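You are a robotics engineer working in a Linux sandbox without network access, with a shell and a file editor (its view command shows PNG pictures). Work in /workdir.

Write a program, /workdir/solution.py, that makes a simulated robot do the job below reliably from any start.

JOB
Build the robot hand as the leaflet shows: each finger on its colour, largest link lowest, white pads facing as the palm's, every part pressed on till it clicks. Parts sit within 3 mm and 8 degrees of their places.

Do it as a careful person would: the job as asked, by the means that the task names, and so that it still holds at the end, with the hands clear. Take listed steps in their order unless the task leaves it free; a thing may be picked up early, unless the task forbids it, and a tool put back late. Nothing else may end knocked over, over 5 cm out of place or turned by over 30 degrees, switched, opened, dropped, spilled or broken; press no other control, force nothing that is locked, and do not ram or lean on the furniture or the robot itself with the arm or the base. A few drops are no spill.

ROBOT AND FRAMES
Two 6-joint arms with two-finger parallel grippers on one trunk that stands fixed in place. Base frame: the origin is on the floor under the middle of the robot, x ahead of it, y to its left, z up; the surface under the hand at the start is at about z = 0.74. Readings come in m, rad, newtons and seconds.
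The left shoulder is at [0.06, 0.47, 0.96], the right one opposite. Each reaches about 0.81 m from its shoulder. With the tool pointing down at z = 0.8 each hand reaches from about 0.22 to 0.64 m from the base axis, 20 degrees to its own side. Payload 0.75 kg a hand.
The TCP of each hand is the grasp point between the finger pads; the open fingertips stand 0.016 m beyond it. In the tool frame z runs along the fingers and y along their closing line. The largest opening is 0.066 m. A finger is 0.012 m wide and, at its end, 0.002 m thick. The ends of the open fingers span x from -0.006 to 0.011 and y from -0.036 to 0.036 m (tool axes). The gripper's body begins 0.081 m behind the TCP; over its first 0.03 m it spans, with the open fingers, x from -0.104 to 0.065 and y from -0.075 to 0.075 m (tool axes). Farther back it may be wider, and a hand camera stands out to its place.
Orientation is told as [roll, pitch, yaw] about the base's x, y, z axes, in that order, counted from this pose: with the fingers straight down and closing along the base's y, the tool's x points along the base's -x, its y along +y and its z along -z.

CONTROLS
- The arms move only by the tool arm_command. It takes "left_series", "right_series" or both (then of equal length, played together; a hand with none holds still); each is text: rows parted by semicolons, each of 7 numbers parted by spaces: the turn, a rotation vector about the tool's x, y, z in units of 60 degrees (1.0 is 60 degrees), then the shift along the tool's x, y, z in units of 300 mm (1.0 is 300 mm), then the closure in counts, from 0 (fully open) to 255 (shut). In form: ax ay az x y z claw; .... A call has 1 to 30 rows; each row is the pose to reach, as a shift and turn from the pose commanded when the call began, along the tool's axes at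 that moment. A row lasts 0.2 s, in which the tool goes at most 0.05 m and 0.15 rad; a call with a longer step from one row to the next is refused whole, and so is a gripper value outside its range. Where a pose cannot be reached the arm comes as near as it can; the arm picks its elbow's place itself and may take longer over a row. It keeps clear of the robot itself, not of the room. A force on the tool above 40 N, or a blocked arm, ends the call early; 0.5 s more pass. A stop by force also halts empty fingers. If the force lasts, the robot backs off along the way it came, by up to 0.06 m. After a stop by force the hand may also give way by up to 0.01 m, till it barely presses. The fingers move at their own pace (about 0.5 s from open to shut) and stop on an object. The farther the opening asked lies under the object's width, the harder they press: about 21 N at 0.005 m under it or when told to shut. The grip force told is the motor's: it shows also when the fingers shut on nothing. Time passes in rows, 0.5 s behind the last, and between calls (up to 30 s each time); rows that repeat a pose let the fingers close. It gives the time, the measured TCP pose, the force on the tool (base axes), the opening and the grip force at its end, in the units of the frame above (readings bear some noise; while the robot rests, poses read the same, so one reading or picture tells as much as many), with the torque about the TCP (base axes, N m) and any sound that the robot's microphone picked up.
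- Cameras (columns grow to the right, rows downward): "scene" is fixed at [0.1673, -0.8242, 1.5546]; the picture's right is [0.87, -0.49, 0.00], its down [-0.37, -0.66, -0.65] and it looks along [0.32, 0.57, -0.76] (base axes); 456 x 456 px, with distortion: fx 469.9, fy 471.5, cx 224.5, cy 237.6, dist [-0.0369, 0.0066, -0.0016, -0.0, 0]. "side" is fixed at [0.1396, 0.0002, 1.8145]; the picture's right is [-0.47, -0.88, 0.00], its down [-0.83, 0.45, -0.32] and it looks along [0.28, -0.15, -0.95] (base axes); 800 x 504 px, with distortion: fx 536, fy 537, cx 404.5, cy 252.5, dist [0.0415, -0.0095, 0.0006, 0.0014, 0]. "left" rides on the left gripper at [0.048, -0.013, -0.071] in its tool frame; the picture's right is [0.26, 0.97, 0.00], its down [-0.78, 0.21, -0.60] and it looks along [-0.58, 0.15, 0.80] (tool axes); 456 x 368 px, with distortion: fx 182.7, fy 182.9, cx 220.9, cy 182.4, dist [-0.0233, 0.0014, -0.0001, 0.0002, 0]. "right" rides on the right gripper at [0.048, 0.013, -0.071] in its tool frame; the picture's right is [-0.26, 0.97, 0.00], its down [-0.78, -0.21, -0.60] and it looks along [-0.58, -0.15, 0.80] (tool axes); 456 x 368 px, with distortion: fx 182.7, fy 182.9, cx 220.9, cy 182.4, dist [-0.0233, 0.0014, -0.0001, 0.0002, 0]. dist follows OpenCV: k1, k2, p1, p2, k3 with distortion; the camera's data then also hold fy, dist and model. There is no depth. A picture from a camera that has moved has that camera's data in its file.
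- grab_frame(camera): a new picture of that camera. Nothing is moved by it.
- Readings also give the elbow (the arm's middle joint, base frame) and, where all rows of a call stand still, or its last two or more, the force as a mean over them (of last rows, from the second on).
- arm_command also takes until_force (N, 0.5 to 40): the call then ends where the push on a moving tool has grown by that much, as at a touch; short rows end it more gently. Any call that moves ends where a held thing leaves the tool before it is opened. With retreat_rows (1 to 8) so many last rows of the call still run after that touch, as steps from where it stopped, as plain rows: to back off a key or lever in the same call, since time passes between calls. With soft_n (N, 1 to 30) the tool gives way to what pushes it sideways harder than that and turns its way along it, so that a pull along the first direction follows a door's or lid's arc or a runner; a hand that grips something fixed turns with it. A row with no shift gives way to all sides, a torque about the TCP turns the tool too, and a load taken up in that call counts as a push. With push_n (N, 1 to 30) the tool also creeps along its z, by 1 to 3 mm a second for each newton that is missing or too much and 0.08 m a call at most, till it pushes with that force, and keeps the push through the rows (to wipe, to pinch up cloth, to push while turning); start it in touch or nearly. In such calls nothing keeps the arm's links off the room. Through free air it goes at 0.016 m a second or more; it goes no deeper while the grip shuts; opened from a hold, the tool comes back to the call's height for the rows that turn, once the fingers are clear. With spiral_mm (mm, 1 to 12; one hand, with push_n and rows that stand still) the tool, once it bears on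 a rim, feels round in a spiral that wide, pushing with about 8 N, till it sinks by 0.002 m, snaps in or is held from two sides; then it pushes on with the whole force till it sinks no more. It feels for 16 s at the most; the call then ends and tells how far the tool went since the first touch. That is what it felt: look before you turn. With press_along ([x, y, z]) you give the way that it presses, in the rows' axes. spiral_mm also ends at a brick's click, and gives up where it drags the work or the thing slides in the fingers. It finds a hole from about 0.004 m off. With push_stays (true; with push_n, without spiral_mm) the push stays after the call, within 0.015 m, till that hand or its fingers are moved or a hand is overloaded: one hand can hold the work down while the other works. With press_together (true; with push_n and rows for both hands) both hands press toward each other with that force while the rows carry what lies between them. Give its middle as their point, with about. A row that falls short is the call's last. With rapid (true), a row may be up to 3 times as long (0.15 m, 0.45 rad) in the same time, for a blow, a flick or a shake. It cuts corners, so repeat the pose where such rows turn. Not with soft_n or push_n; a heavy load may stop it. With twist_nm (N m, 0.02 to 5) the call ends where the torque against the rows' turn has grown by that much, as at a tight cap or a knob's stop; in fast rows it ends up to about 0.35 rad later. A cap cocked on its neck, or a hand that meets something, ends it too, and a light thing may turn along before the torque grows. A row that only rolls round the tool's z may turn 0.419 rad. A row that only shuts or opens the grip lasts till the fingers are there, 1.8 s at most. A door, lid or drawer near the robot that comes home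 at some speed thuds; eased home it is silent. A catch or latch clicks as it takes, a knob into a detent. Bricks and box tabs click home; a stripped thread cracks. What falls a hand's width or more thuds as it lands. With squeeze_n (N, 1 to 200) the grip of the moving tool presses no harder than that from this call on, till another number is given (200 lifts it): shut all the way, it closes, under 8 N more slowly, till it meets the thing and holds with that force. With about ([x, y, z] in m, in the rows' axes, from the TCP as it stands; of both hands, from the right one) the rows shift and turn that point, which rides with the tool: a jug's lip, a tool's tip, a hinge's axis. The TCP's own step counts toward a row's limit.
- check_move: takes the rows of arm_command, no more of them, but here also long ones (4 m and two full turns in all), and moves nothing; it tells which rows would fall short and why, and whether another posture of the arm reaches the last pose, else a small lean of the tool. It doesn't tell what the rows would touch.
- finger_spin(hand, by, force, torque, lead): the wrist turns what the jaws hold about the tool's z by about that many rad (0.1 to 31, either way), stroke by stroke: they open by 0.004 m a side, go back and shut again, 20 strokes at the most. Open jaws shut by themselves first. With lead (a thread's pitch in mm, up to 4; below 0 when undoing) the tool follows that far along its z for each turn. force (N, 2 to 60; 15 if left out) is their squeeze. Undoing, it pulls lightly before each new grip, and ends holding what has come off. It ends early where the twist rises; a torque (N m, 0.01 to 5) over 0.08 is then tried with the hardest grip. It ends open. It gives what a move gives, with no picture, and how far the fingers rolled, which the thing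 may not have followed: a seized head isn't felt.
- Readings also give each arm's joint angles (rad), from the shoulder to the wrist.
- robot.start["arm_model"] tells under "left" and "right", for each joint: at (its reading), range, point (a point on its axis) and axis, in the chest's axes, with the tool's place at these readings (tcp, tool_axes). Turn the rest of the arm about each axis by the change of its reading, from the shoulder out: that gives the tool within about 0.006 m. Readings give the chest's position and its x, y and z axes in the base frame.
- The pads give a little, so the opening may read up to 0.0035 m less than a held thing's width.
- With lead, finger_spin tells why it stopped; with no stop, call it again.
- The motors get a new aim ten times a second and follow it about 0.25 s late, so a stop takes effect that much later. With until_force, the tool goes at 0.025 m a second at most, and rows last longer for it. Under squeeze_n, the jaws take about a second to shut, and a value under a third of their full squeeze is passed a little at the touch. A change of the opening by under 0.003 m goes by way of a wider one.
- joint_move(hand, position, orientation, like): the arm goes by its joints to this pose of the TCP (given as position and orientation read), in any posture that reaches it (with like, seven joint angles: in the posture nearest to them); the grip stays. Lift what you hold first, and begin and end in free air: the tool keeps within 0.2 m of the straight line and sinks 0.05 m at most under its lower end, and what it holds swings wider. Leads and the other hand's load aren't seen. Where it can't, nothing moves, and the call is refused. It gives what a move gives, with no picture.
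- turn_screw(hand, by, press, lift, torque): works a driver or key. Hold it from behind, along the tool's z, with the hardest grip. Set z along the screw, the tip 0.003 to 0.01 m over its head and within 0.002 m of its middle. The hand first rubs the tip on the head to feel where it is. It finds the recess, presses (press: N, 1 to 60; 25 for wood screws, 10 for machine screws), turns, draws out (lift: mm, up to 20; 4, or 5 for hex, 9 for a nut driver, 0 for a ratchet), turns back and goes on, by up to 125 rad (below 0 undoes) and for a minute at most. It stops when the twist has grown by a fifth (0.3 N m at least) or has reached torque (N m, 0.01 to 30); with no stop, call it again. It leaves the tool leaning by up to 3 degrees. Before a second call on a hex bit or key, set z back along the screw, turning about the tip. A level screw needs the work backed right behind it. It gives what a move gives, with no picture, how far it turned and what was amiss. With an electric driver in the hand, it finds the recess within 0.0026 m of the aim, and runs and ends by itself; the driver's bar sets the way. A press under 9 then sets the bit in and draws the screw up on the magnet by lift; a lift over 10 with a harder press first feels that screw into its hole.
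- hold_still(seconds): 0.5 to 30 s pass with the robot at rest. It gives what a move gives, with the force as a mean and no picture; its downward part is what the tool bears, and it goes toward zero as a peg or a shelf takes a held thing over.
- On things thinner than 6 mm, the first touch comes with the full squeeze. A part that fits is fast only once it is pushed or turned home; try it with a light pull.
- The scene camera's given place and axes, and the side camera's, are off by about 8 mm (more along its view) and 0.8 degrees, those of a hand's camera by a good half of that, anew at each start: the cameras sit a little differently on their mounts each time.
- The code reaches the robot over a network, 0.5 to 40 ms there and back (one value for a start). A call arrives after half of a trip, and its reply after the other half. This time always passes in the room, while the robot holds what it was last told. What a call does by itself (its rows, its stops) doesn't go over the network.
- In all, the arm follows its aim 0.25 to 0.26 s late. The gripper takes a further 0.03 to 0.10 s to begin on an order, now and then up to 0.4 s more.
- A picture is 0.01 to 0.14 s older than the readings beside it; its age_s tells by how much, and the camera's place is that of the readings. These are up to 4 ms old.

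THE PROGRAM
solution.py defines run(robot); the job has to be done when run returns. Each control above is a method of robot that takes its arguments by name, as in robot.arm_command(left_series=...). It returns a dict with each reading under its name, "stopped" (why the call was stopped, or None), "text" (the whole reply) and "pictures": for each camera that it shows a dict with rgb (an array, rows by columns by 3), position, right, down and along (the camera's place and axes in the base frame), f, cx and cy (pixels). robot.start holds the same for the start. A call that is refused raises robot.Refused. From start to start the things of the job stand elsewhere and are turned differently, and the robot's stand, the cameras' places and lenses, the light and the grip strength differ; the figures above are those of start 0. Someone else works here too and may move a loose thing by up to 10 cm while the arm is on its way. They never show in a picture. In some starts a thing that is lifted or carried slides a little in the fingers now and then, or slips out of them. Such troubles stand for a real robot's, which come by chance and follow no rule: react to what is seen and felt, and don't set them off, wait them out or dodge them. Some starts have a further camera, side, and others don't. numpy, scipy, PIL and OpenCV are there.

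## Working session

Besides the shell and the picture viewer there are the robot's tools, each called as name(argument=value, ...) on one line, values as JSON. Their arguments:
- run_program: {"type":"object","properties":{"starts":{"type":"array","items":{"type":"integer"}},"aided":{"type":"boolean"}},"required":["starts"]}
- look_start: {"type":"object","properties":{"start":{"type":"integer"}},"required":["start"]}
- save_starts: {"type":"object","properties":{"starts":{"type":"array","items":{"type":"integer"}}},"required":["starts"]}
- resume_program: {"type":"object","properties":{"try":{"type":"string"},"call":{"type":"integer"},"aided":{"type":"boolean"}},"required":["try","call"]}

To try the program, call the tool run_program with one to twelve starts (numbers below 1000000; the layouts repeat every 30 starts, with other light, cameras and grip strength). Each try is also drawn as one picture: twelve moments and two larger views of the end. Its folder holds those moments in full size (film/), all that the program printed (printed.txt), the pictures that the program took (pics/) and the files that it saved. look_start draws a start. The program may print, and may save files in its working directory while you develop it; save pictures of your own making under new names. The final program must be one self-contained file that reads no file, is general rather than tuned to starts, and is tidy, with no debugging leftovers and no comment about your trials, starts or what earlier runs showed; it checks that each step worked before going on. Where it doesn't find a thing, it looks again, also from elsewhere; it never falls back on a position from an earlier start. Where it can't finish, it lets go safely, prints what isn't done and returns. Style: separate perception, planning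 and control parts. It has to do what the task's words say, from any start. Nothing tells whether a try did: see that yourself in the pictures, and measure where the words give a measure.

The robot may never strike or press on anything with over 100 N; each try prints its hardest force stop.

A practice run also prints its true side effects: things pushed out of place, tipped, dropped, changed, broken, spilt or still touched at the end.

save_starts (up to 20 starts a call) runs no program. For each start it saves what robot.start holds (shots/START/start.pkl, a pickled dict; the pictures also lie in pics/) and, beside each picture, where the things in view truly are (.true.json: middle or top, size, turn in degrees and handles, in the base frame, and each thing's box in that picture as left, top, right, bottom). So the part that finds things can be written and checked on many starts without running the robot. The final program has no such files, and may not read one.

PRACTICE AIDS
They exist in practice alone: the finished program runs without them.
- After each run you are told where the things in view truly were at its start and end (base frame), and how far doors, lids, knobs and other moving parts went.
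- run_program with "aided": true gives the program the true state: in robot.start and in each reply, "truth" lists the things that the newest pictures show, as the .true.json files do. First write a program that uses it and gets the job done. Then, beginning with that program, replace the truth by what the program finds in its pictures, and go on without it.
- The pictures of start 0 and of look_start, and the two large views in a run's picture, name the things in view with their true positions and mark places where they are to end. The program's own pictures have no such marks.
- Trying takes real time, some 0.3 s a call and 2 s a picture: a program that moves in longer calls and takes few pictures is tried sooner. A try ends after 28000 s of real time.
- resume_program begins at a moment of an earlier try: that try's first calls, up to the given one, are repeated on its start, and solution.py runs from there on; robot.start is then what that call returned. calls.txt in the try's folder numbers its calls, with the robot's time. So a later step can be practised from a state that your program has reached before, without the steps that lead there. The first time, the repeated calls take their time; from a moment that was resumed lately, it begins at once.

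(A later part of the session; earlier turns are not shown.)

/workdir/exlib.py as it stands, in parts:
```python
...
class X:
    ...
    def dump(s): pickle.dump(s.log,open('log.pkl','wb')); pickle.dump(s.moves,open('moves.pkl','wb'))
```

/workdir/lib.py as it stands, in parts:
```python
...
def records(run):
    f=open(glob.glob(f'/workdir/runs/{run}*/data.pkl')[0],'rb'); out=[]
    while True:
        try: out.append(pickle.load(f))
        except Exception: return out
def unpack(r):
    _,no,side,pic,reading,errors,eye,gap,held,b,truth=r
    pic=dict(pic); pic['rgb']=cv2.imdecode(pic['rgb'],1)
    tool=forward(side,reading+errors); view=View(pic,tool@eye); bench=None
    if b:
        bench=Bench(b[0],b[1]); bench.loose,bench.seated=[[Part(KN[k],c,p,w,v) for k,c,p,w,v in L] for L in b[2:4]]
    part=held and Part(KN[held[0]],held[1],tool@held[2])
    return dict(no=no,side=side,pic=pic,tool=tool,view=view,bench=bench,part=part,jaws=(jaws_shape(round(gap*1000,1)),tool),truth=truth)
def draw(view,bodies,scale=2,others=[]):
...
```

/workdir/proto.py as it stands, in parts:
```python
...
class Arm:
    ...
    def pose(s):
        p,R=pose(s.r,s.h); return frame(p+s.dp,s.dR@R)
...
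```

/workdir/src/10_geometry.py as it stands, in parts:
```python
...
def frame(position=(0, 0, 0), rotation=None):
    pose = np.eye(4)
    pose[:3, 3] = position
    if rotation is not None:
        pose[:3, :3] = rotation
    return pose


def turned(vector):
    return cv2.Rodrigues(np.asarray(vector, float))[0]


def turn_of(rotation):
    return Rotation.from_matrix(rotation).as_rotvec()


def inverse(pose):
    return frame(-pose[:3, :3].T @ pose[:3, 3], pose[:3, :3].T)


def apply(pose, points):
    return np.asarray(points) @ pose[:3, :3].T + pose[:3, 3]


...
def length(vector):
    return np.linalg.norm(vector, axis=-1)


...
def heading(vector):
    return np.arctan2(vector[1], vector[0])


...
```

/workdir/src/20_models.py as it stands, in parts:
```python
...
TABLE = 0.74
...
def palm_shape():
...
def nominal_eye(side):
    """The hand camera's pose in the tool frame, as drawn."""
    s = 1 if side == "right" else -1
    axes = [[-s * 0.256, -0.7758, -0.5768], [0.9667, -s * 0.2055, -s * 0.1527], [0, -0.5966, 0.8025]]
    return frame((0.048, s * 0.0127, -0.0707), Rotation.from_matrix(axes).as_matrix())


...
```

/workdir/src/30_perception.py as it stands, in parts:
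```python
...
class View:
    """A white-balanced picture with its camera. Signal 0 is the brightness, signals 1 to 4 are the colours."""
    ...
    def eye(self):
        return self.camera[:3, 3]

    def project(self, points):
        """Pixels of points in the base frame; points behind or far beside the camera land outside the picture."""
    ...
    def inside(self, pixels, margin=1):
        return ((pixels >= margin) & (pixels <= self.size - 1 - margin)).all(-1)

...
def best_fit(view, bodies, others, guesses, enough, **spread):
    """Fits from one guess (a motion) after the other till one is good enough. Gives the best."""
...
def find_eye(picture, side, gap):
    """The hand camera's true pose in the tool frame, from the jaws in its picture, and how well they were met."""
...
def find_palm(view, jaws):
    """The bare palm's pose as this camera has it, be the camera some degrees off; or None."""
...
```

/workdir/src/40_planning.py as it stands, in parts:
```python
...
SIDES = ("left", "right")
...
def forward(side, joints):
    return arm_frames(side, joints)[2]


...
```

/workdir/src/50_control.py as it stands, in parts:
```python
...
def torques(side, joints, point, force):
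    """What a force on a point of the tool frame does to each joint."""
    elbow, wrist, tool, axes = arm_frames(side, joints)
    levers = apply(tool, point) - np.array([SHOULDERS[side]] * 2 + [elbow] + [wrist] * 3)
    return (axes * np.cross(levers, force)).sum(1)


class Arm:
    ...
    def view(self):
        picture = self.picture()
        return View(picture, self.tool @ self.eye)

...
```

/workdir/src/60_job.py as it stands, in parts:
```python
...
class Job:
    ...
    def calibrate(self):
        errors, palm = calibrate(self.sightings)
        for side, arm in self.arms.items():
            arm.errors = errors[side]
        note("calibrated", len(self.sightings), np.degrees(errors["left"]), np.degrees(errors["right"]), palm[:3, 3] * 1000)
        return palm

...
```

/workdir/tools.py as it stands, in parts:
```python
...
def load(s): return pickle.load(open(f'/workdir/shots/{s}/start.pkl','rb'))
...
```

View /tmp/s.png

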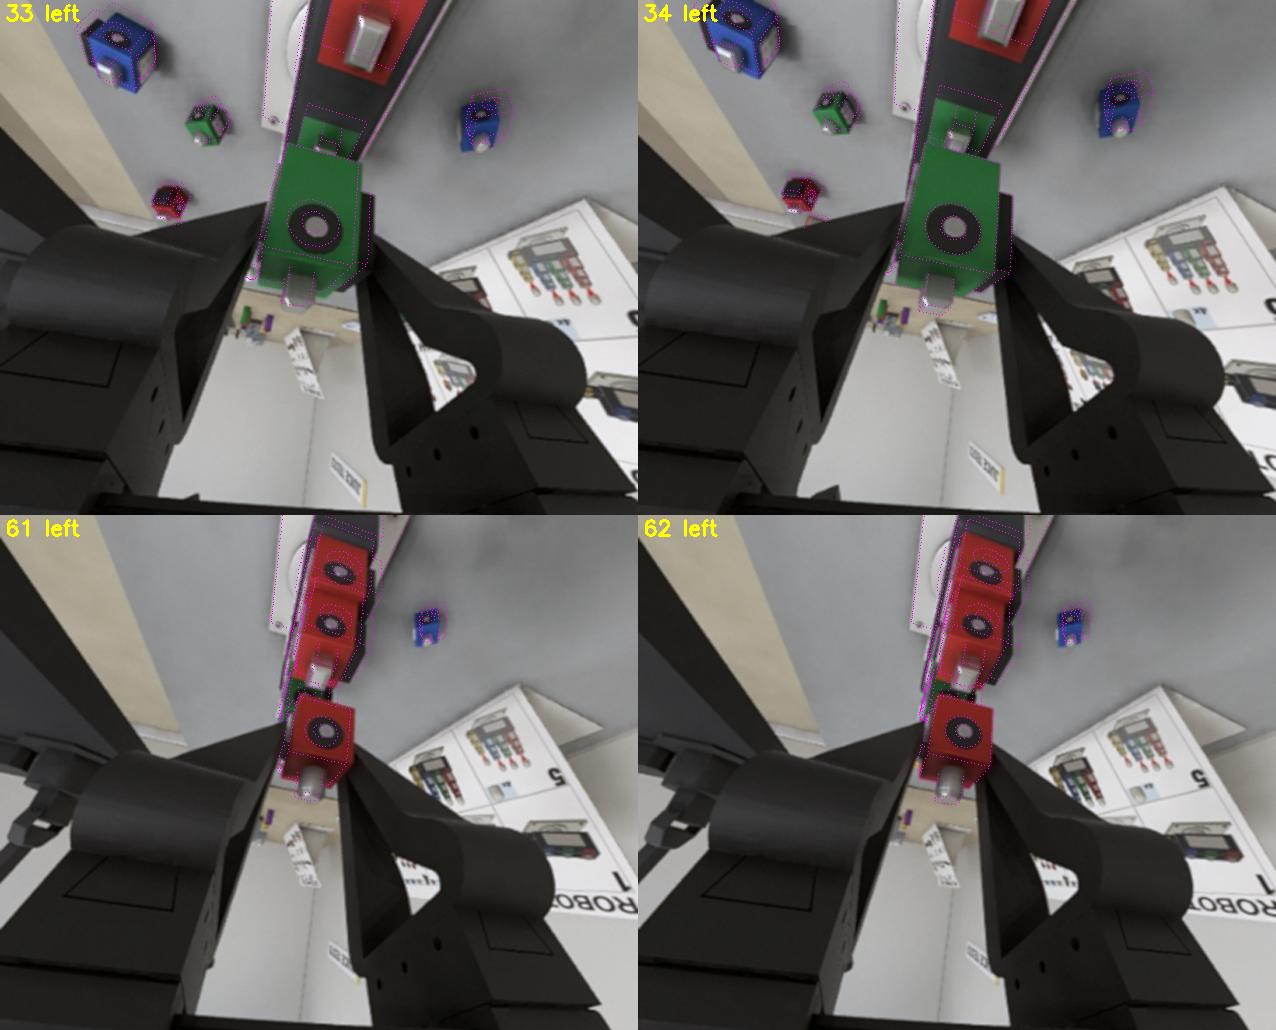

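```bash
cd /workdir; cat > t42.py <<'E'
from lib import *
import sys
np.set_printoptions(precision=2,suppress=True,linewidth=200)
R=records(sys.argv[1]); want=list(map(int,sys.argv[2:]))
err={}
for r in R:
    if r[0]=='pic': err[r[2]]=r[5]; eye=r[6]; held=r[8]
    if r[0]=='move' and r[1] in want:
        _,n,side,c,q,tr,bias,F,T,gap,rows,extra=r; F=np.array(F); T=np.array(T)
        tool=forward(side,q+err[side]); p=np.cross(F,T)/(F@F)
        print(n,side,'q',q,'c-q',(1000*(c-q)).round(),'F',F,'T',T,'line(tool)',(1000*p@tool[:3,:3]).round(),'tcp',(1000*tool[:3,3]).round(1))
print('errors',np.degrees(err['left']),'eye',1000*(eye-nominal_eye('left'))[:3,3],np.degrees(turn_of(eye[:3,:3]@nominal_eye('left')[:3,:3].T)))
E
OMP_NUM_THREADS=1 python t42.py 016_start2 139 140 141 151 152 387 388 389 390 397 398 399; grep calibrated runs/016_start*/log.txt | cut -c1-200
```

```text
139 left q [-0.71  0.91  0.77 -0.47  1.18  0.88] c-q [ -1. -41. -12.  -2.   0.   1.] F [-0.1 -0.7 -3.1] T [-0.06 -0.01  0.06] line(tool) [18. -8. -6.] tcp [480.9 -17.7 893.6]
140 left q [-0.71  0.91  0.8  -0.48  1.15  0.9 ] c-q [ -1. -38.   3. -11.  -9.   5.] F [ 5.7 -5.4 -1.1] T [ 0.06  0.11 -0.05] line(tool) [ -5.   6. -15.] tcp [480.1 -17.6 886.4]
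141 left q [-0.71  0.91  0.81 -0.5   1.12  0.91] c-q [ -2.   7.   8.   2. -10.   6.] F [ 0.1  1.4 11.5] T [ 0.31  0.19 -0.03] line(tool) [ 24. -17. -12.] tcp [481.1 -20.3 884.3]
151 left q [-0.71  0.92  0.79 -0.48  1.15  0.9 ] c-q [ -2. -13.   8.  -5. -14.   0.] F [ 0.7 -0.3  0.8] T [ 0.07  0.05 -0.07] line(tool) [ 50. -16. -83.] tcp [480.7 -18.4 884.7]
152 left q [-0.71  0.91  0.82 -0.5   1.11  0.9 ] c-q [-4. -0.  8.  2. -7.  8.] F [ 1.9 -1.1 11. ] T [ 0.3   0.18 -0.04] line(tool) [ 20. -15. -19.] tcp [482.5 -20.4 884. ]
387 left q [-0.65  0.69  0.94 -0.48  1.26  0.92] c-q [-1. -6. -5. -5. -3.  4.] F [0.8 0.  1.4] T [ 0.15  0.06 -0.05] line(tool) [ 74. -34. -64.] tcp [474.7  32.5 965.1]
388 left q [-0.64  0.7   0.95 -0.49  1.24  0.94] c-q [  0. -12.   5.  -1. -10.  -2.] F [-0.1 -0.7  1.3] T [ 0.04  0.07 -0.03] line(tool) [ 14. -32. -19.] tcp [478.1  34.2 954.6]
389 left q [-0.65  0.68  1.   -0.49  1.19  0.95] c-q [ -5. -20. -11.   0.   7.  -2.] F [ 5.1 -2.7  3.8] T [ 0.11  0.1  -0.03] line(tool) [  1.  -6. -21.] tcp [477.4  34.1 953.8]
390 left q [-0.64  0.68  1.   -0.49  1.19  0.95] c-q [ 14. -12.  -1.   7. -10.   3.] F [-2.8 -0.2  2.7] T [0.05 0.1  0.02] line(tool) [ 20. -19.   8.] tcp [479.6  35.4 954.1]
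397 left q [-0.65  0.69  0.98 -0.5   1.21  0.94] c-q [-3. -1. -4. -5.  0.  2.] F [0.2 1.1 7.8] T [ 0.17  0.03 -0.02] line(tool) [20. -4. -8.] tcp [476.7  31.8 954.1]
398 left q [-0.65  0.69  0.94 -0.49  1.25  0.93] c-q [  3.  -7. -21.   1.   8.  -4.] F [-4.5  3.7 -1.5] T [-0.09 -0.08  0.06] line(tool) [  0.   3. -22.] tcp [477.2  32.5 962.2]
399 left q [-0.65  0.69  0.97 -0.49  1.23  0.94] c-q [  1. -38.  -1.  -5. -12.   2.] F [ 3.8 -4.1  0.8] T [ 0.07  0.02 -0.03] line(tool) [ -1.   3. -13.] tcp [476.5  34.  955.6]
errors [-1.74 -0.32  0.21  2.68 -3.09  4.69] eye [ 6.47 -2.18 -8.37] [ 0.16  0.14 -0.24]
runs/016_start0/log.txt:  93  77.2 c38 p16 calibrated 15 [-1.3  0.6 -1.   3.7  1.1  2.5] [ 0.1 -0.1 -0.2 -1.1  2.1  1.1] [ 421.7 -161.   740.7]
runs/016_start1/log.txt: 112 110.2 c40 p15 calibrated 13 [ 0.1  0.2 -0.7  0.9  0.7 -1.8] [-0.4  0.  -0.2  1.5 -1.2 -0.1] [479.1 -59.1 740.7]
runs/016_start2/log.txt: 108  98.4 c40 p15 calibrated 12 [-1.7 -0.3  0.2  2.7 -3.1  4.7] [-0.5  0.5 -0.9 -0.8  1.5  0.9] [478.8 -14.6 740.3]
runs/016_start3/log.txt:  93  92.3 c38 p15 calibrated 8 [ 1.3 -0.9  0.6 -3.9 -2.5 -0.8] [-1.6 -0.2 -0.   3.4 -1.2 -0.8] [484.9 -10.5 740.2]
```

View /workdir/runs/016_start2/film.png

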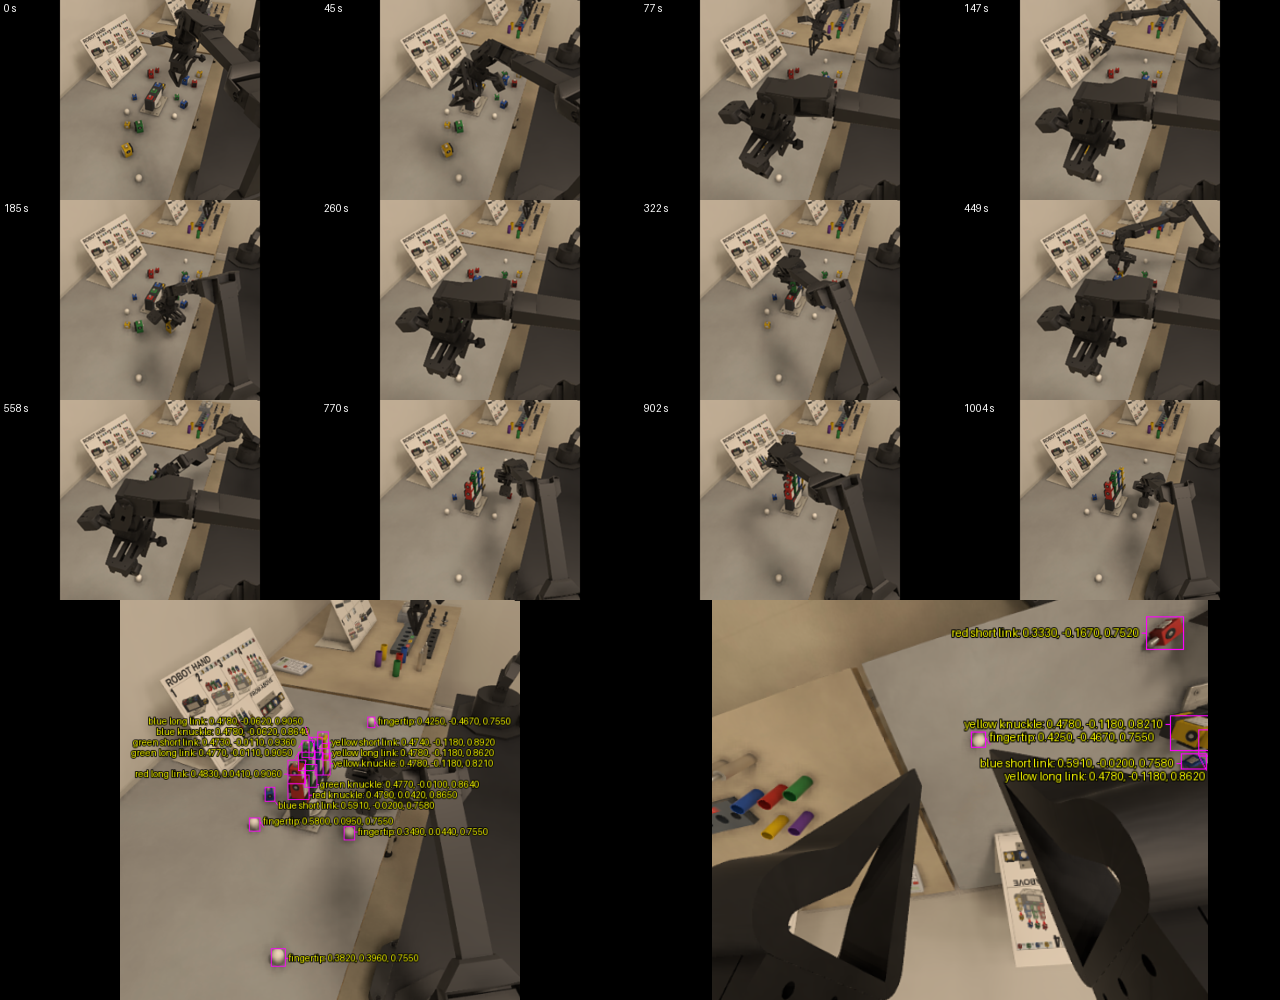

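```bash
cd /workdir; cat > t43.py <<'E'
from lib import *
import sys
np.set_printoptions(precision=1,suppress=True,linewidth=200)
want=list(map(int,sys.argv[2:]))
for r in records(sys.argv[1]):
    if r[0]=='pic' and r[1] in want:
        d=unpack(r); part=d['part']
        ts=[t for t in d['truth'] if length(np.array(t['centre'])[:2]-d['tool'][:2,3])<0.045]
        print(r[1],'age',d['pic'].get('age_s'),'tcp',1000*d['tool'][:3,3],'held',part and 1000*part.centre,part and np.degrees(turn_of(part.pose[:3,:3]@turned(Z*np.pi/2))),'palm',1000*d['bench'].palm[:3,3])
        for t in ts: print('     ',t['name'],t['centre'],t['yaw'],t['tilt'],t['foot_top_z'])
E
OMP_NUM_THREADS=1 python t43.py 016_start2 34 35 60 61 62 63 68 69
```

```text
34 age 0.106 tcp [481.2 -17.  902.9] held [481.4 -19.2 896.7] [ 0.2 -0.  -0.8] palm [478.8 -14.6 740.3]
      green knuckle [0.478, -0.008, 0.896] -90.0 1 [0.867, 0.925]
35 age 0.109 tcp [481.7 -15.8 902.2] held [481.9 -17.9 896.1] [-0.  -0.  -0.3] palm [478.8 -14.6 740.3]
      green knuckle [0.479, -0.007, 0.895] -89.0 1 [0.866, 0.924]
60 age 0.085 tcp [ 308.6 -119.4  839.9] held None None palm [478.8 -14.6 740.3]
      red short link [0.309, -0.12, 0.758] -90.0 0 [0.74, 0.776]
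61 age 0.098 tcp [480.   39.8 977.9] held [479.9  33.9 969.8] [-0.2 -0.1 -0.2] palm [478.8 -14.6 740.3]
      red knuckle [0.478, 0.042, 0.864] -90.0 0 [0.835, 0.892]
      red long link [0.478, 0.042, 0.905] -89.0 0 [0.881, 0.928]
      red short link [0.476, 0.05, 0.973] -90.0 4 [0.954, 0.992]
62 age 0.114 tcp [476.7  36.5 974.8] held [477.   35.2 969.6] [ 0.   0.3 -0.5] palm [478.8 -14.6 740.3]
      red knuckle [0.478, 0.042, 0.864] -90.0 0 [0.835, 0.892]
      red long link [0.478, 0.042, 0.905] -90.0 0 [0.881, 0.928]
      red short link [0.473, 0.047, 0.97] -90.0 4 [0.951, 0.988]
63 age 0.104 tcp [478.4  36.3 973.3] held [478.8  35.3 968.4] [ 0.1 -0.  -0.5] palm [478.8 -14.6 740.3]
      red knuckle [0.478, 0.042, 0.864] -90.0 1 [0.835, 0.893]
      red long link [0.478, 0.041, 0.905] -90.0 1 [0.881, 0.929]
      red short link [0.475, 0.046, 0.968] -89.0 3 [0.95, 0.987]
68 age 0.103 tcp [477.8  46.7 974.3] held [477.5  38.2 966. ] [ 0.2 -0.4 -0.4] palm [478.8 -14.6 740.3]
      red knuckle [0.479, 0.042, 0.864] -90.0 4 [0.835, 0.894]
      red long link [0.482, 0.042, 0.905] -90.0 4 [0.881, 0.93]
      red short link [0.476, 0.042, 0.97] -89.0 0 [0.952, 0.988]
69 age 0.086 tcp [478.   47.  974.9] held [477.9  38.5 967.3] [-0.3 -0.1 -0.3] palm [478.8 -14.6 740.3]
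      red knuckle [0.48, 0.042, 0.865] -90.0 5 [0.834, 0.895]
      red long link [0.483, 0.042, 0.905] -90.0 5 [0.88, 0.93]
      red short link [0.477, 0.043, 0.971] -89.0 1 [0.953, 0.989]
```

```bash
cd /workdir; cat > t44.py <<'E'
from lib import *
import sys, tools
np.set_printoptions(precision=1,suppress=True,linewidth=200)
ims=[]
for run in sys.argv[1:]:
  res=collections.defaultdict(list); used={}
  for r in records(run):
    if r[0]!='pic' or r[1]>64: continue
    d=unpack(r); side=r[2]; used[side]=r[6]
    if r[8] and r[1]!=61: continue
    if r[1] in (60,61) and run.endswith('2'): ims.append(draw(d['view'],[d['jaws']],1.5)[120:520])
    if r[8] or len(res[side])>9: continue
    eye,share=find_eye(d['pic'],side,r[7]); o=1000*(inverse(nominal_eye(side))@eye)[:3,3]
    res[side].append('%.2f%s'%(share,o))
  for side in res: print(run,side,'used',1000*(inverse(nominal_eye(side))@used[side])[:3,3],' '.join(res[side]))
cv2.imwrite('/tmp/s.png',np.hstack(ims))
E
OMP_NUM_THREADS=1 python t44.py 016_start0 016_start2 016_start3
```

```text
016_start0 right used [ 0.1 -4.8  1.1] 0.93[ 0.1 -4.8  1.3] 1.00[ 0.1 -4.8  1.1] 0.91[ 0.1 -4.7  1.2] 0.87[ 0.2 -4.7  1. ] 0.97[ 0.1 -4.7  1.1] 0.98[ 0.1 -4.8  1.2] 0.97[ 0.  -4.8  1.2] 0.76[ 0.2 -4.6  0.9] 0.97[ 0.  -4.8  1.2] 0.94[ 0.1 -4.8  1.3]
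016_start0 left used [-3.8  0.5  7.5] 1.00[-3.8  0.5  7.5] 0.98[-3.8  0.5  7.5] 0.97[-3.8  0.5  7.5] 0.98[-3.8  0.4  7.6] 0.99[-3.8  0.4  7.6] 0.91[-3.8  0.5  7.5] 0.99[-3.8  0.5  7.5] 1.00[-3.8  0.5  7.5] 0.97[-3.8  0.5  7.5] 1.00[-3.8  0.5  7.4]
016_start2 left used [ -0.4  -0.5 -10.8] 0.97[ -0.4  -0.5 -10.7] 0.99[ -0.4  -0.5 -10.8] 0.99[ -0.4  -0.6 -10.6] 0.99[ -0.4  -0.5 -10.7] 0.99[ -0.4  -0.5 -10.8] 1.00[ -0.5  -0.4 -10.9] 0.92[ -0.4  -0.5 -10.9] 0.93[ -0.4  -0.4 -10.8] 1.00[ -0.5  -0.5 -10.8] 1.00[ -0.4  -0.4 -10.8]
016_start2 right used [-1.1  0.2  3.1] 0.96[-1.2  0.2  3. ] 0.99[-1.1  0.2  3.1] 1.00[-1.2  0.2  3. ] 0.97[-1.2  0.2  3. ] 0.86[-1.1  0.2  3. ] 0.96[-1.1  0.2  3.1] 0.95[-1.1  0.1  3.1] 0.91[-1.1  0.2  3. ] 0.97[-1.2  0.1  3.1] 0.82[-1.2  0.2  2.9]
016_start3 left used [ 4.2 -5.7  7.9] 0.97[ 4.2 -5.7  7.9] 0.96[ 4.1 -5.6  7.9] 0.99[ 4.1 -5.7  8. ] 0.93[ 4.1 -5.7  7.9] 0.95[ 4.1 -5.7  8. ] 1.00[ 4.2 -5.6  7.9] 0.93[ 4.1 -5.6  7.9] 1.00[ 4.2 -5.6  7.8] 1.00[ 4.2 -5.7  7.9] 0.94[ 4.1 -5.6  7.9]
016_start3 right used [-4.  -3.6 -4.8] 0.99[-4.  -3.6 -4.8] 0.99[-3.9 -3.6 -4.6] 0.99[-3.9 -3.6 -4.7] 0.90[-4.  -3.7 -4.7] 0.98[-4.  -3.6 -4.7] 0.96[-4.  -3.6 -4.6] 0.96[-4.  -3.7 -4.6] 0.95[-4.  -3.6 -4.6] 0.97[-4.  -3.6 -4.8] 0.90[-4.  -3.6 -4.8]
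```

View /tmp/s.png

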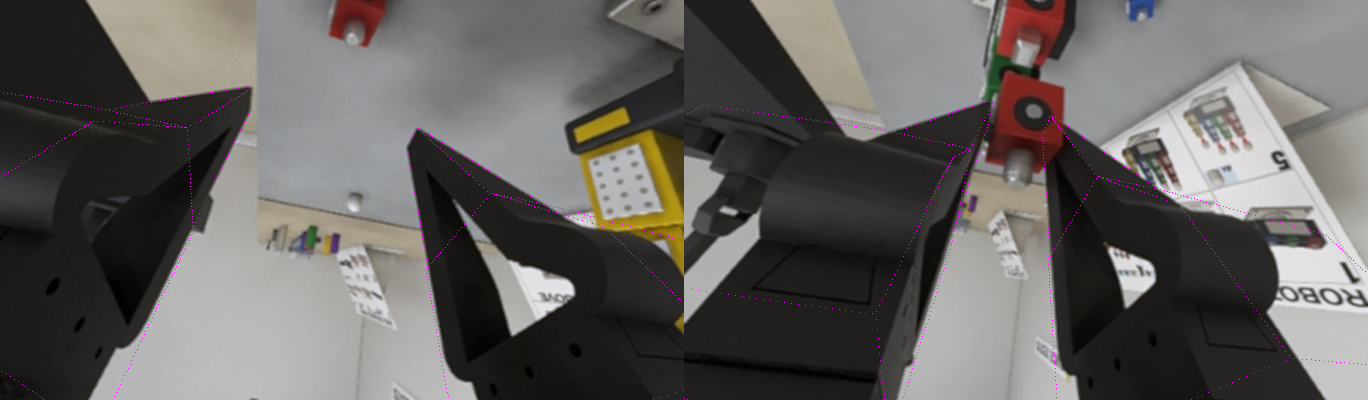

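```bash
cd /workdir; cat > t45.py <<'E'
from lib import *
import sys
np.set_printoptions(precision=1,suppress=True,linewidth=220)
for run in sys.argv[1:]:
  R=[r for r in records(run) if r[0]=='pic']; eyes={r[2]:r[6] for r in R}; S=[]; tags=[]
  for r in R[:70]:
    d=unpack(r); side=r[2]; view=View(d['pic'],d['tool']@eyes[side]); b=d['bench']
    if b is None:
        palm=find_palm(view,d['jaws'])
        if palm is None: tags.append('%d%s-'%(r[1],side[0])); continue
    else:
        c=apply(b.palm,palm_shape().centre)
        if not view.inside(view.project(c),40) or length(c-view.eye)>0.3: continue
        hand=[d['jaws']]+([d['part'].body] if d['part'] else [])
        off,share=best_fit(view,b.assembly,hand,[frame(0.007*w) for w in (0*Z,X,-X,Y,-Y)],0.85,shift=0.008,turn=0.03,reach=9)
        if share<0.7: continue
        palm=off@b.palm
    S.append((r[1],b is None,(side,r[4],inverse(d['tool'])@palm)))
  print(run,'missed',tags)
  pickle.dump(S,open(f'/tmp/sight_{run}.pkl','wb'))
  for label,use in (('survey',[s for s in S if s[1]]),('all',S)):
    errors,palm=calibrate([s[2] for s in use]); m=palm_shape().centre
    print(label,len(use),np.degrees(errors['left']),np.degrees(errors['right']),1000*palm[:3,3],np.degrees(heading(palm[:3,0])).round(1))
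    print('   ',' '.join('%d%s%s%.1f'%(no,side[0],(1000*(apply(forward(side,q+errors[side])@rel,m)-apply(palm,m))).round().astype(int),np.degrees(length(turn_of((forward(side,q+errors[side])@rel)[:3,:3]@palm[:3,:3].T)))) for no,_,(side,q,rel) in S if side=='left' or label=='all'))
E
OMP_NUM_THREADS=1 python t45.py 016_start2 016_start3
```

```text
016_start2 missed ['3l-', '5l-', '9r-']
survey 12 [-1.7 -0.3  0.2  2.7 -3.1  4.7] [-0.5  0.5 -0.9 -0.8  1.5  0.9] [478.8 -14.6 740.3] -90.7
    1l[2 0 1]0.5 2l[1 5 1]0.5 4l[ 2  0 -1]0.2 6l[-1  0  0]0.6 7l[-3 -1 -3]0.5 8l[1 0 1]1.4 32l[ 0 -5 -1]0.3 33l[-1 -7  1]1.1 34l[-1 -7  2]1.2 35l[-2 -7  1]1.5 36l[-2 -6  1]1.5 39l[-3  1 -3]1.0 40l[-3  1 -3]1.2 41l[-3  1 -3]1.1 52l[-1 -3  0]0.7 53l[-4 -4  3]0.8 61l[-2 -6  1]1.0 62l[-2 -6  0]0.9 63l[-3 -5 -1]1.3 64l[-3 -6  0]1.4 67l[-4  1 -5]0.9 68l[-4  1 -4]0.8 69l[-4  1 -4]0.8 70l[-4  1 -4]0.8
all 44 [-1.5 -0.6  0.7  2.6 -3.4  4.8] [-0.5  0.4 -0.8 -0.7  1.5  1.1] [478.7 -14.5 740.1] -90.8
    1l[4 2 1]0.5 2l[3 7 2]0.5 4l[4 2 0]0.2 6l[1 1 0]0.6 7l[-2  1 -2]0.4 8l[2 3 0]1.7 10r[-1  2  0]0.6 11r[0 0 2]0.5 12r[ 0 -1  1]0.7 13r[-1 -2  1]0.7 14r[-2  3  1]1.6 15r[-1 -1 -1]0.5 16r[ 1 -1  1]0.6 29r[ 0 -1  1]0.6 31r[0 0 1]0.7 32l[ 2 -2  0]0.5 33l[ 1 -5  2]1.0 34l[ 1 -5  3]1.2 35l[ 1 -5  2]1.4 36l[ 1 -4  2]1.3 39l[ 0  3 -2]0.9 40l[ 0  3 -3]1.1 41l[ 0  3 -2]1.1 43r[-1 -1 -1]0.8 45r[ 1 -1  0]0.6 46r[-1  0  0]0.7 47r[ 0 -1 -1]0.1 49r[ 0  0 -1]0.2 51r[-1  0 -1]0.3 52l[ 1 -1  0]0.8 53l[-2 -2  4]0.8 54r[1 1 1]1.0 55r[1 1 0]0.3 56r[ 0  0 -1]1.2 57r[0 0 0]0.4 59r[-1  0  2]1.0 61l[ 0 -4  2]0.9 62l[ 0 -4  1]0.6 63l[ 0 -3  0]1.0 64l[ 0 -4  1]1.1 67l[-1  3 -4]1.0 68l[-2  3 -4]0.9 69l[-2  3 -4]0.9 70l[-1  3 -4]0.9
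016_start3 missed ['3l-', '4l-', '6l-', '7l-', '8l-', '9r-', '15r-']
survey 8 [ 1.3 -0.9  0.6 -3.9 -2.5 -0.8] [-1.6 -0.2 -0.   3.4 -1.2 -0.8] [484.9 -10.5 740.2] -90.8
    1l[-1  0 -1]0.5 2l[ 1 -2  1]0.5 5l[1 1 0]0.4 22l[-3 -3  4]1.6 45l[ 3 -2  2]2.6 52l[2 0 1]0.5 53l[2 0 1]0.9
all 26 [ 1.4 -1.3  1.5 -4.3 -3.  -0.7] [-1.5 -0.4  0.2  3.5 -1.2 -0.8] [482.9 -10.2 740.2] -90.7
    1l[-2  0 -2]0.7 2l[ 1 -2 -1]1.0 5l[ 0  1 -1]0.4 10r[-1  1  0]0.7 11r[0 2 0]0.4 12r[-1  1  0]0.4 13r[ 0 -1  0]0.8 14r[-1  1  0]1.5 22l[-2 -2  3]1.8 23r[-1  0  0]1.4 24r[1 0 0]0.4 25r[1 0 0]0.2 26r[0 0 0]0.5 30r[ 0  0 -1]0.4 32r[ 0  1 -1]0.5 33r[0 1 0]0.5 35r[1 0 0]0.5 39r[0 0 0]1.0 43r[ 0  0 -1]0.6 45l[ 3 -1  2]2.3 47r[0 0 0]0.4 52l[2 0 0]0.4 53l[2 0 0]0.7 55r[-1  0 -1]0.4 56r[-1 -1  2]0.6 57r[1 0 1]0.4
```

```bash
cd /workdir; OMP_NUM_THREADS=1 python t45.py 016_start0 016_start1 011 >/dev/null; cat > t46.py <<'E'
from lib import *
import sys
np.set_printoptions(precision=1,suppress=True,linewidth=220)
m=palm_shape().centre; P=np.array([0,0,0.01])
def cal(S,rs,ts,fs):
    def un(x): return dict(zip(SIDES,x[:12].reshape(2,6))),frame(x[12:15],turned(Z*x[15])),{s:frame(P+y[3:6],turned(y[:3]))@frame(-P) for s,y in zip(SIDES,x[16:28].reshape(2,6))}
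    def res(x):
        e,palm,T=un(x); out=[]
        for side,q,rel in S:
            lev=torques(side,q,-Z*0.1,-Z)
            seen=forward(side,q+e[side]+x[28:34]*lev)@T[side]@rel
            out.append(np.r_[apply(seen,m)-apply(palm,m),turn_of(seen[:3,:3]@palm[:3,:3].T)])
        return np.array(out)
    def mis(x): return np.r_[(res(x)/np.repeat([0.002,0.012],3)).ravel(),x[:12]/np.tile([0.03,0.025,0.025,0.06,0.05,0.07],2),(x[14]-TABLE)/0.001,x[16:28]/np.tile(np.repeat([rs,ts],3),2),x[28:]/fs]
    side,q,rel=S[0]; g=forward(side,q)@rel
    x=least_squares(mis,np.r_[np.zeros(12),g[:2,3],TABLE,heading(g[:3,0]),np.zeros(18)],loss='soft_l1',f_scale=1.5,x_scale='jac').x
    r=res(x); L=np.array([s[0]=='left' for s in S])
    print('  rs %.3f ts %.4f fs %.2f: rms mm L %.1f R %.1f deg %.2f'%(rs,ts,fs,1000*np.sqrt((r[L,:3]**2).sum(1).mean()),1000*np.sqrt((r[~L,:3]**2).sum(1).mean()),np.degrees(np.sqrt((r[:,3:]**2).sum(1).mean()))),'palm',1000*x[12:14],'tool L',np.degrees(x[16:19]),1000*x[19:22],'R',np.degrees(x[22:25]),1000*x[25:28],'flex',1000*x[29:33])
for run in ('016_start2','016_start3','016_start1','011'):
    S=[s[2] for s in pickle.load(open(f'/tmp/sight_{run}.pkl','rb'))]; print(run)
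    for a in ((1e-5,1e-6,1e-5),(0.02,1e-6,1e-5),(0.02,0.004,1e-5),(0.02,1e-6,0.2)): cal(S,*a)
E
OMP_NUM_THREADS=1 python t46.py
```

```text
016_start2
  rs 0.000 ts 0.0000 fs 0.00: rms mm L 4.4 R 1.3 deg 0.88 palm [479.4 -18. ] tool L [-0.  0.  0.] [ 0. -0. -0.] R [-0.  0.  0.] [0. 0. 0.] flex [-0. -0. -0.  0.]
  rs 0.020 ts 0.0000 fs 0.00: rms mm L 2.5 R 1.3 deg 0.84 palm [479.8 -18.3] tool L [0.  0.9 0.3] [ 0. -0. -0.] R [-0.1  0.   0.1] [ 0. -0.  0.] flex [-0. -0.  0.  0.]
  rs 0.020 ts 0.0040 fs 0.00: rms mm L 1.8 R 1.3 deg 0.77 palm [479.  -16.6] tool L [-0.1  0.5  0.3] [ 2.6 -1.1 -3.4] R [-0.1 -0.   0.1] [ 0.3 -0.2  1.3] flex [-0. -0. -0.  0.]
  rs 0.020 ts 0.0000 fs 0.20: rms mm L 2.6 R 1.3 deg 0.84 palm [480.  -18.3] tool L [0.  0.9 0.3] [ 0. -0. -0.] R [-0.1  0.   0.1] [ 0. -0.  0.] flex [-4.4 -1.3  1.4  3.2]
016_start3
  rs 0.000 ts 0.0000 fs 0.00: rms mm L 2.4 R 1.0 deg 0.86 palm [486.4 -13.4] tool L [ 0. -0. -0.] [-0.  0.  0.] R [-0. -0. -0.] [-0.  0.  0.] flex [-0. -0. -0. -0.]
  rs 0.020 ts 0.0000 fs 0.00: rms mm L 2.3 R 1.0 deg 0.82 palm [485.6 -12.8] tool L [ 0.1 -0.4 -0.1] [0. 0. 0.] R [-0.1 -0.1 -0.1] [ 0. -0.  0.] flex [-0. -0. -0.  0.]
  rs 0.020 ts 0.0040 fs 0.00: rms mm L 2.1 R 0.9 deg 0.81 palm [486.5 -13.3] tool L [ 0.3 -0.4 -0. ] [0.7 1.3 0.8] R [-0.1 -0.1 -0.1] [ 0.1 -0.1  0.8] flex [-0. -0. -0.  0.]
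  rs 0.020 ts 0.0000 fs 0.20: rms mm L 2.3 R 0.9 deg 0.80 palm [486.5 -12.3] tool L [ 0.1 -0.4 -0.1] [ 0.  0. -0.] R [-0.1 -0.1 -0.1] [ 0. -0.  0.] flex [ -8.6 -11.9 -39.5  -2.6]
016_start1
  rs 0.000 ts 0.0000 fs 0.00: rms mm L 1.5 R 1.0 deg 0.74 palm [478.7 -57.4] tool L [-0.  0. -0.] [0. 0. 0.] R [ 0. -0. -0.] [-0. -0.  0.] flex [-0. -0. -0. -0.]
  rs 0.020 ts 0.0000 fs 0.00: rms mm L 1.5 R 1.0 deg 0.73 palm [478.9 -57.5] tool L [-0.1  0.1 -0.2] [0. 0. 0.] R [ 0.  -0.1 -0. ] [ 0. -0.  0.] flex [-0. -0. -0. -0.]
  rs 0.020 ts 0.0040 fs 0.00: rms mm L 1.4 R 1.0 deg 0.73 palm [479.3 -57.9] tool L [-0.   0.  -0.2] [0.3 0.5 0.8] R [-0.  -0.2 -0. ] [ 0.1 -0.2  0.4] flex [-0. -0. -0. -0.]
  rs 0.020 ts 0.0000 fs 0.20: rms mm L 1.5 R 1.1 deg 0.71 palm [479.5 -57.6] tool L [-0.1  0.  -0.2] [0. 0. 0.] R [ 0.  -0.2 -0. ] [ 0. -0. -0.] flex [ -3.5  -7.1 -30.2 -15.1]
011
  rs 0.000 ts 0.0000 fs 0.00: rms mm L 1.8 R 1.4 deg 0.91 palm [ 418.9 -162.2] tool L [-0. -0.  0.] [-0.  0.  0.] R [-0. -0.  0.] [ 0.  0. -0.] flex [ 0. -0. -0. -0.]
  rs 0.020 ts 0.0000 fs 0.00: rms mm L 1.7 R 1.2 deg 0.80 palm [ 419.3 -162.3] tool L [-0.3 -0.1  0.2] [ 0. -0.  0.] R [-0.3 -0.1  0.1] [ 0. -0. -0.] flex [-0. -0.  0.  0.]
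  rs 0.020 ts 0.0040 fs 0.00: rms mm L 1.5 R 1.1 deg 0.78 palm [ 419.6 -163. ] tool L [-0.4 -0.2  0.2] [ 0.4 -1.2  1.9] R [-0.4 -0.2  0.1] [ 0.6 -0.2 -0.5] flex [ 0. -0.  0.  0.]
  rs 0.020 ts 0.0000 fs 0.20: rms mm L 1.7 R 1.1 deg 0.80 palm [ 419.2 -162.3] tool L [-0.3 -0.2  0.2] [ 0. -0.  0.] R [-0.3 -0.2  0.1] [ 0. -0. -0.] flex [ 1.1 -8.1 12.4 33.2]
```

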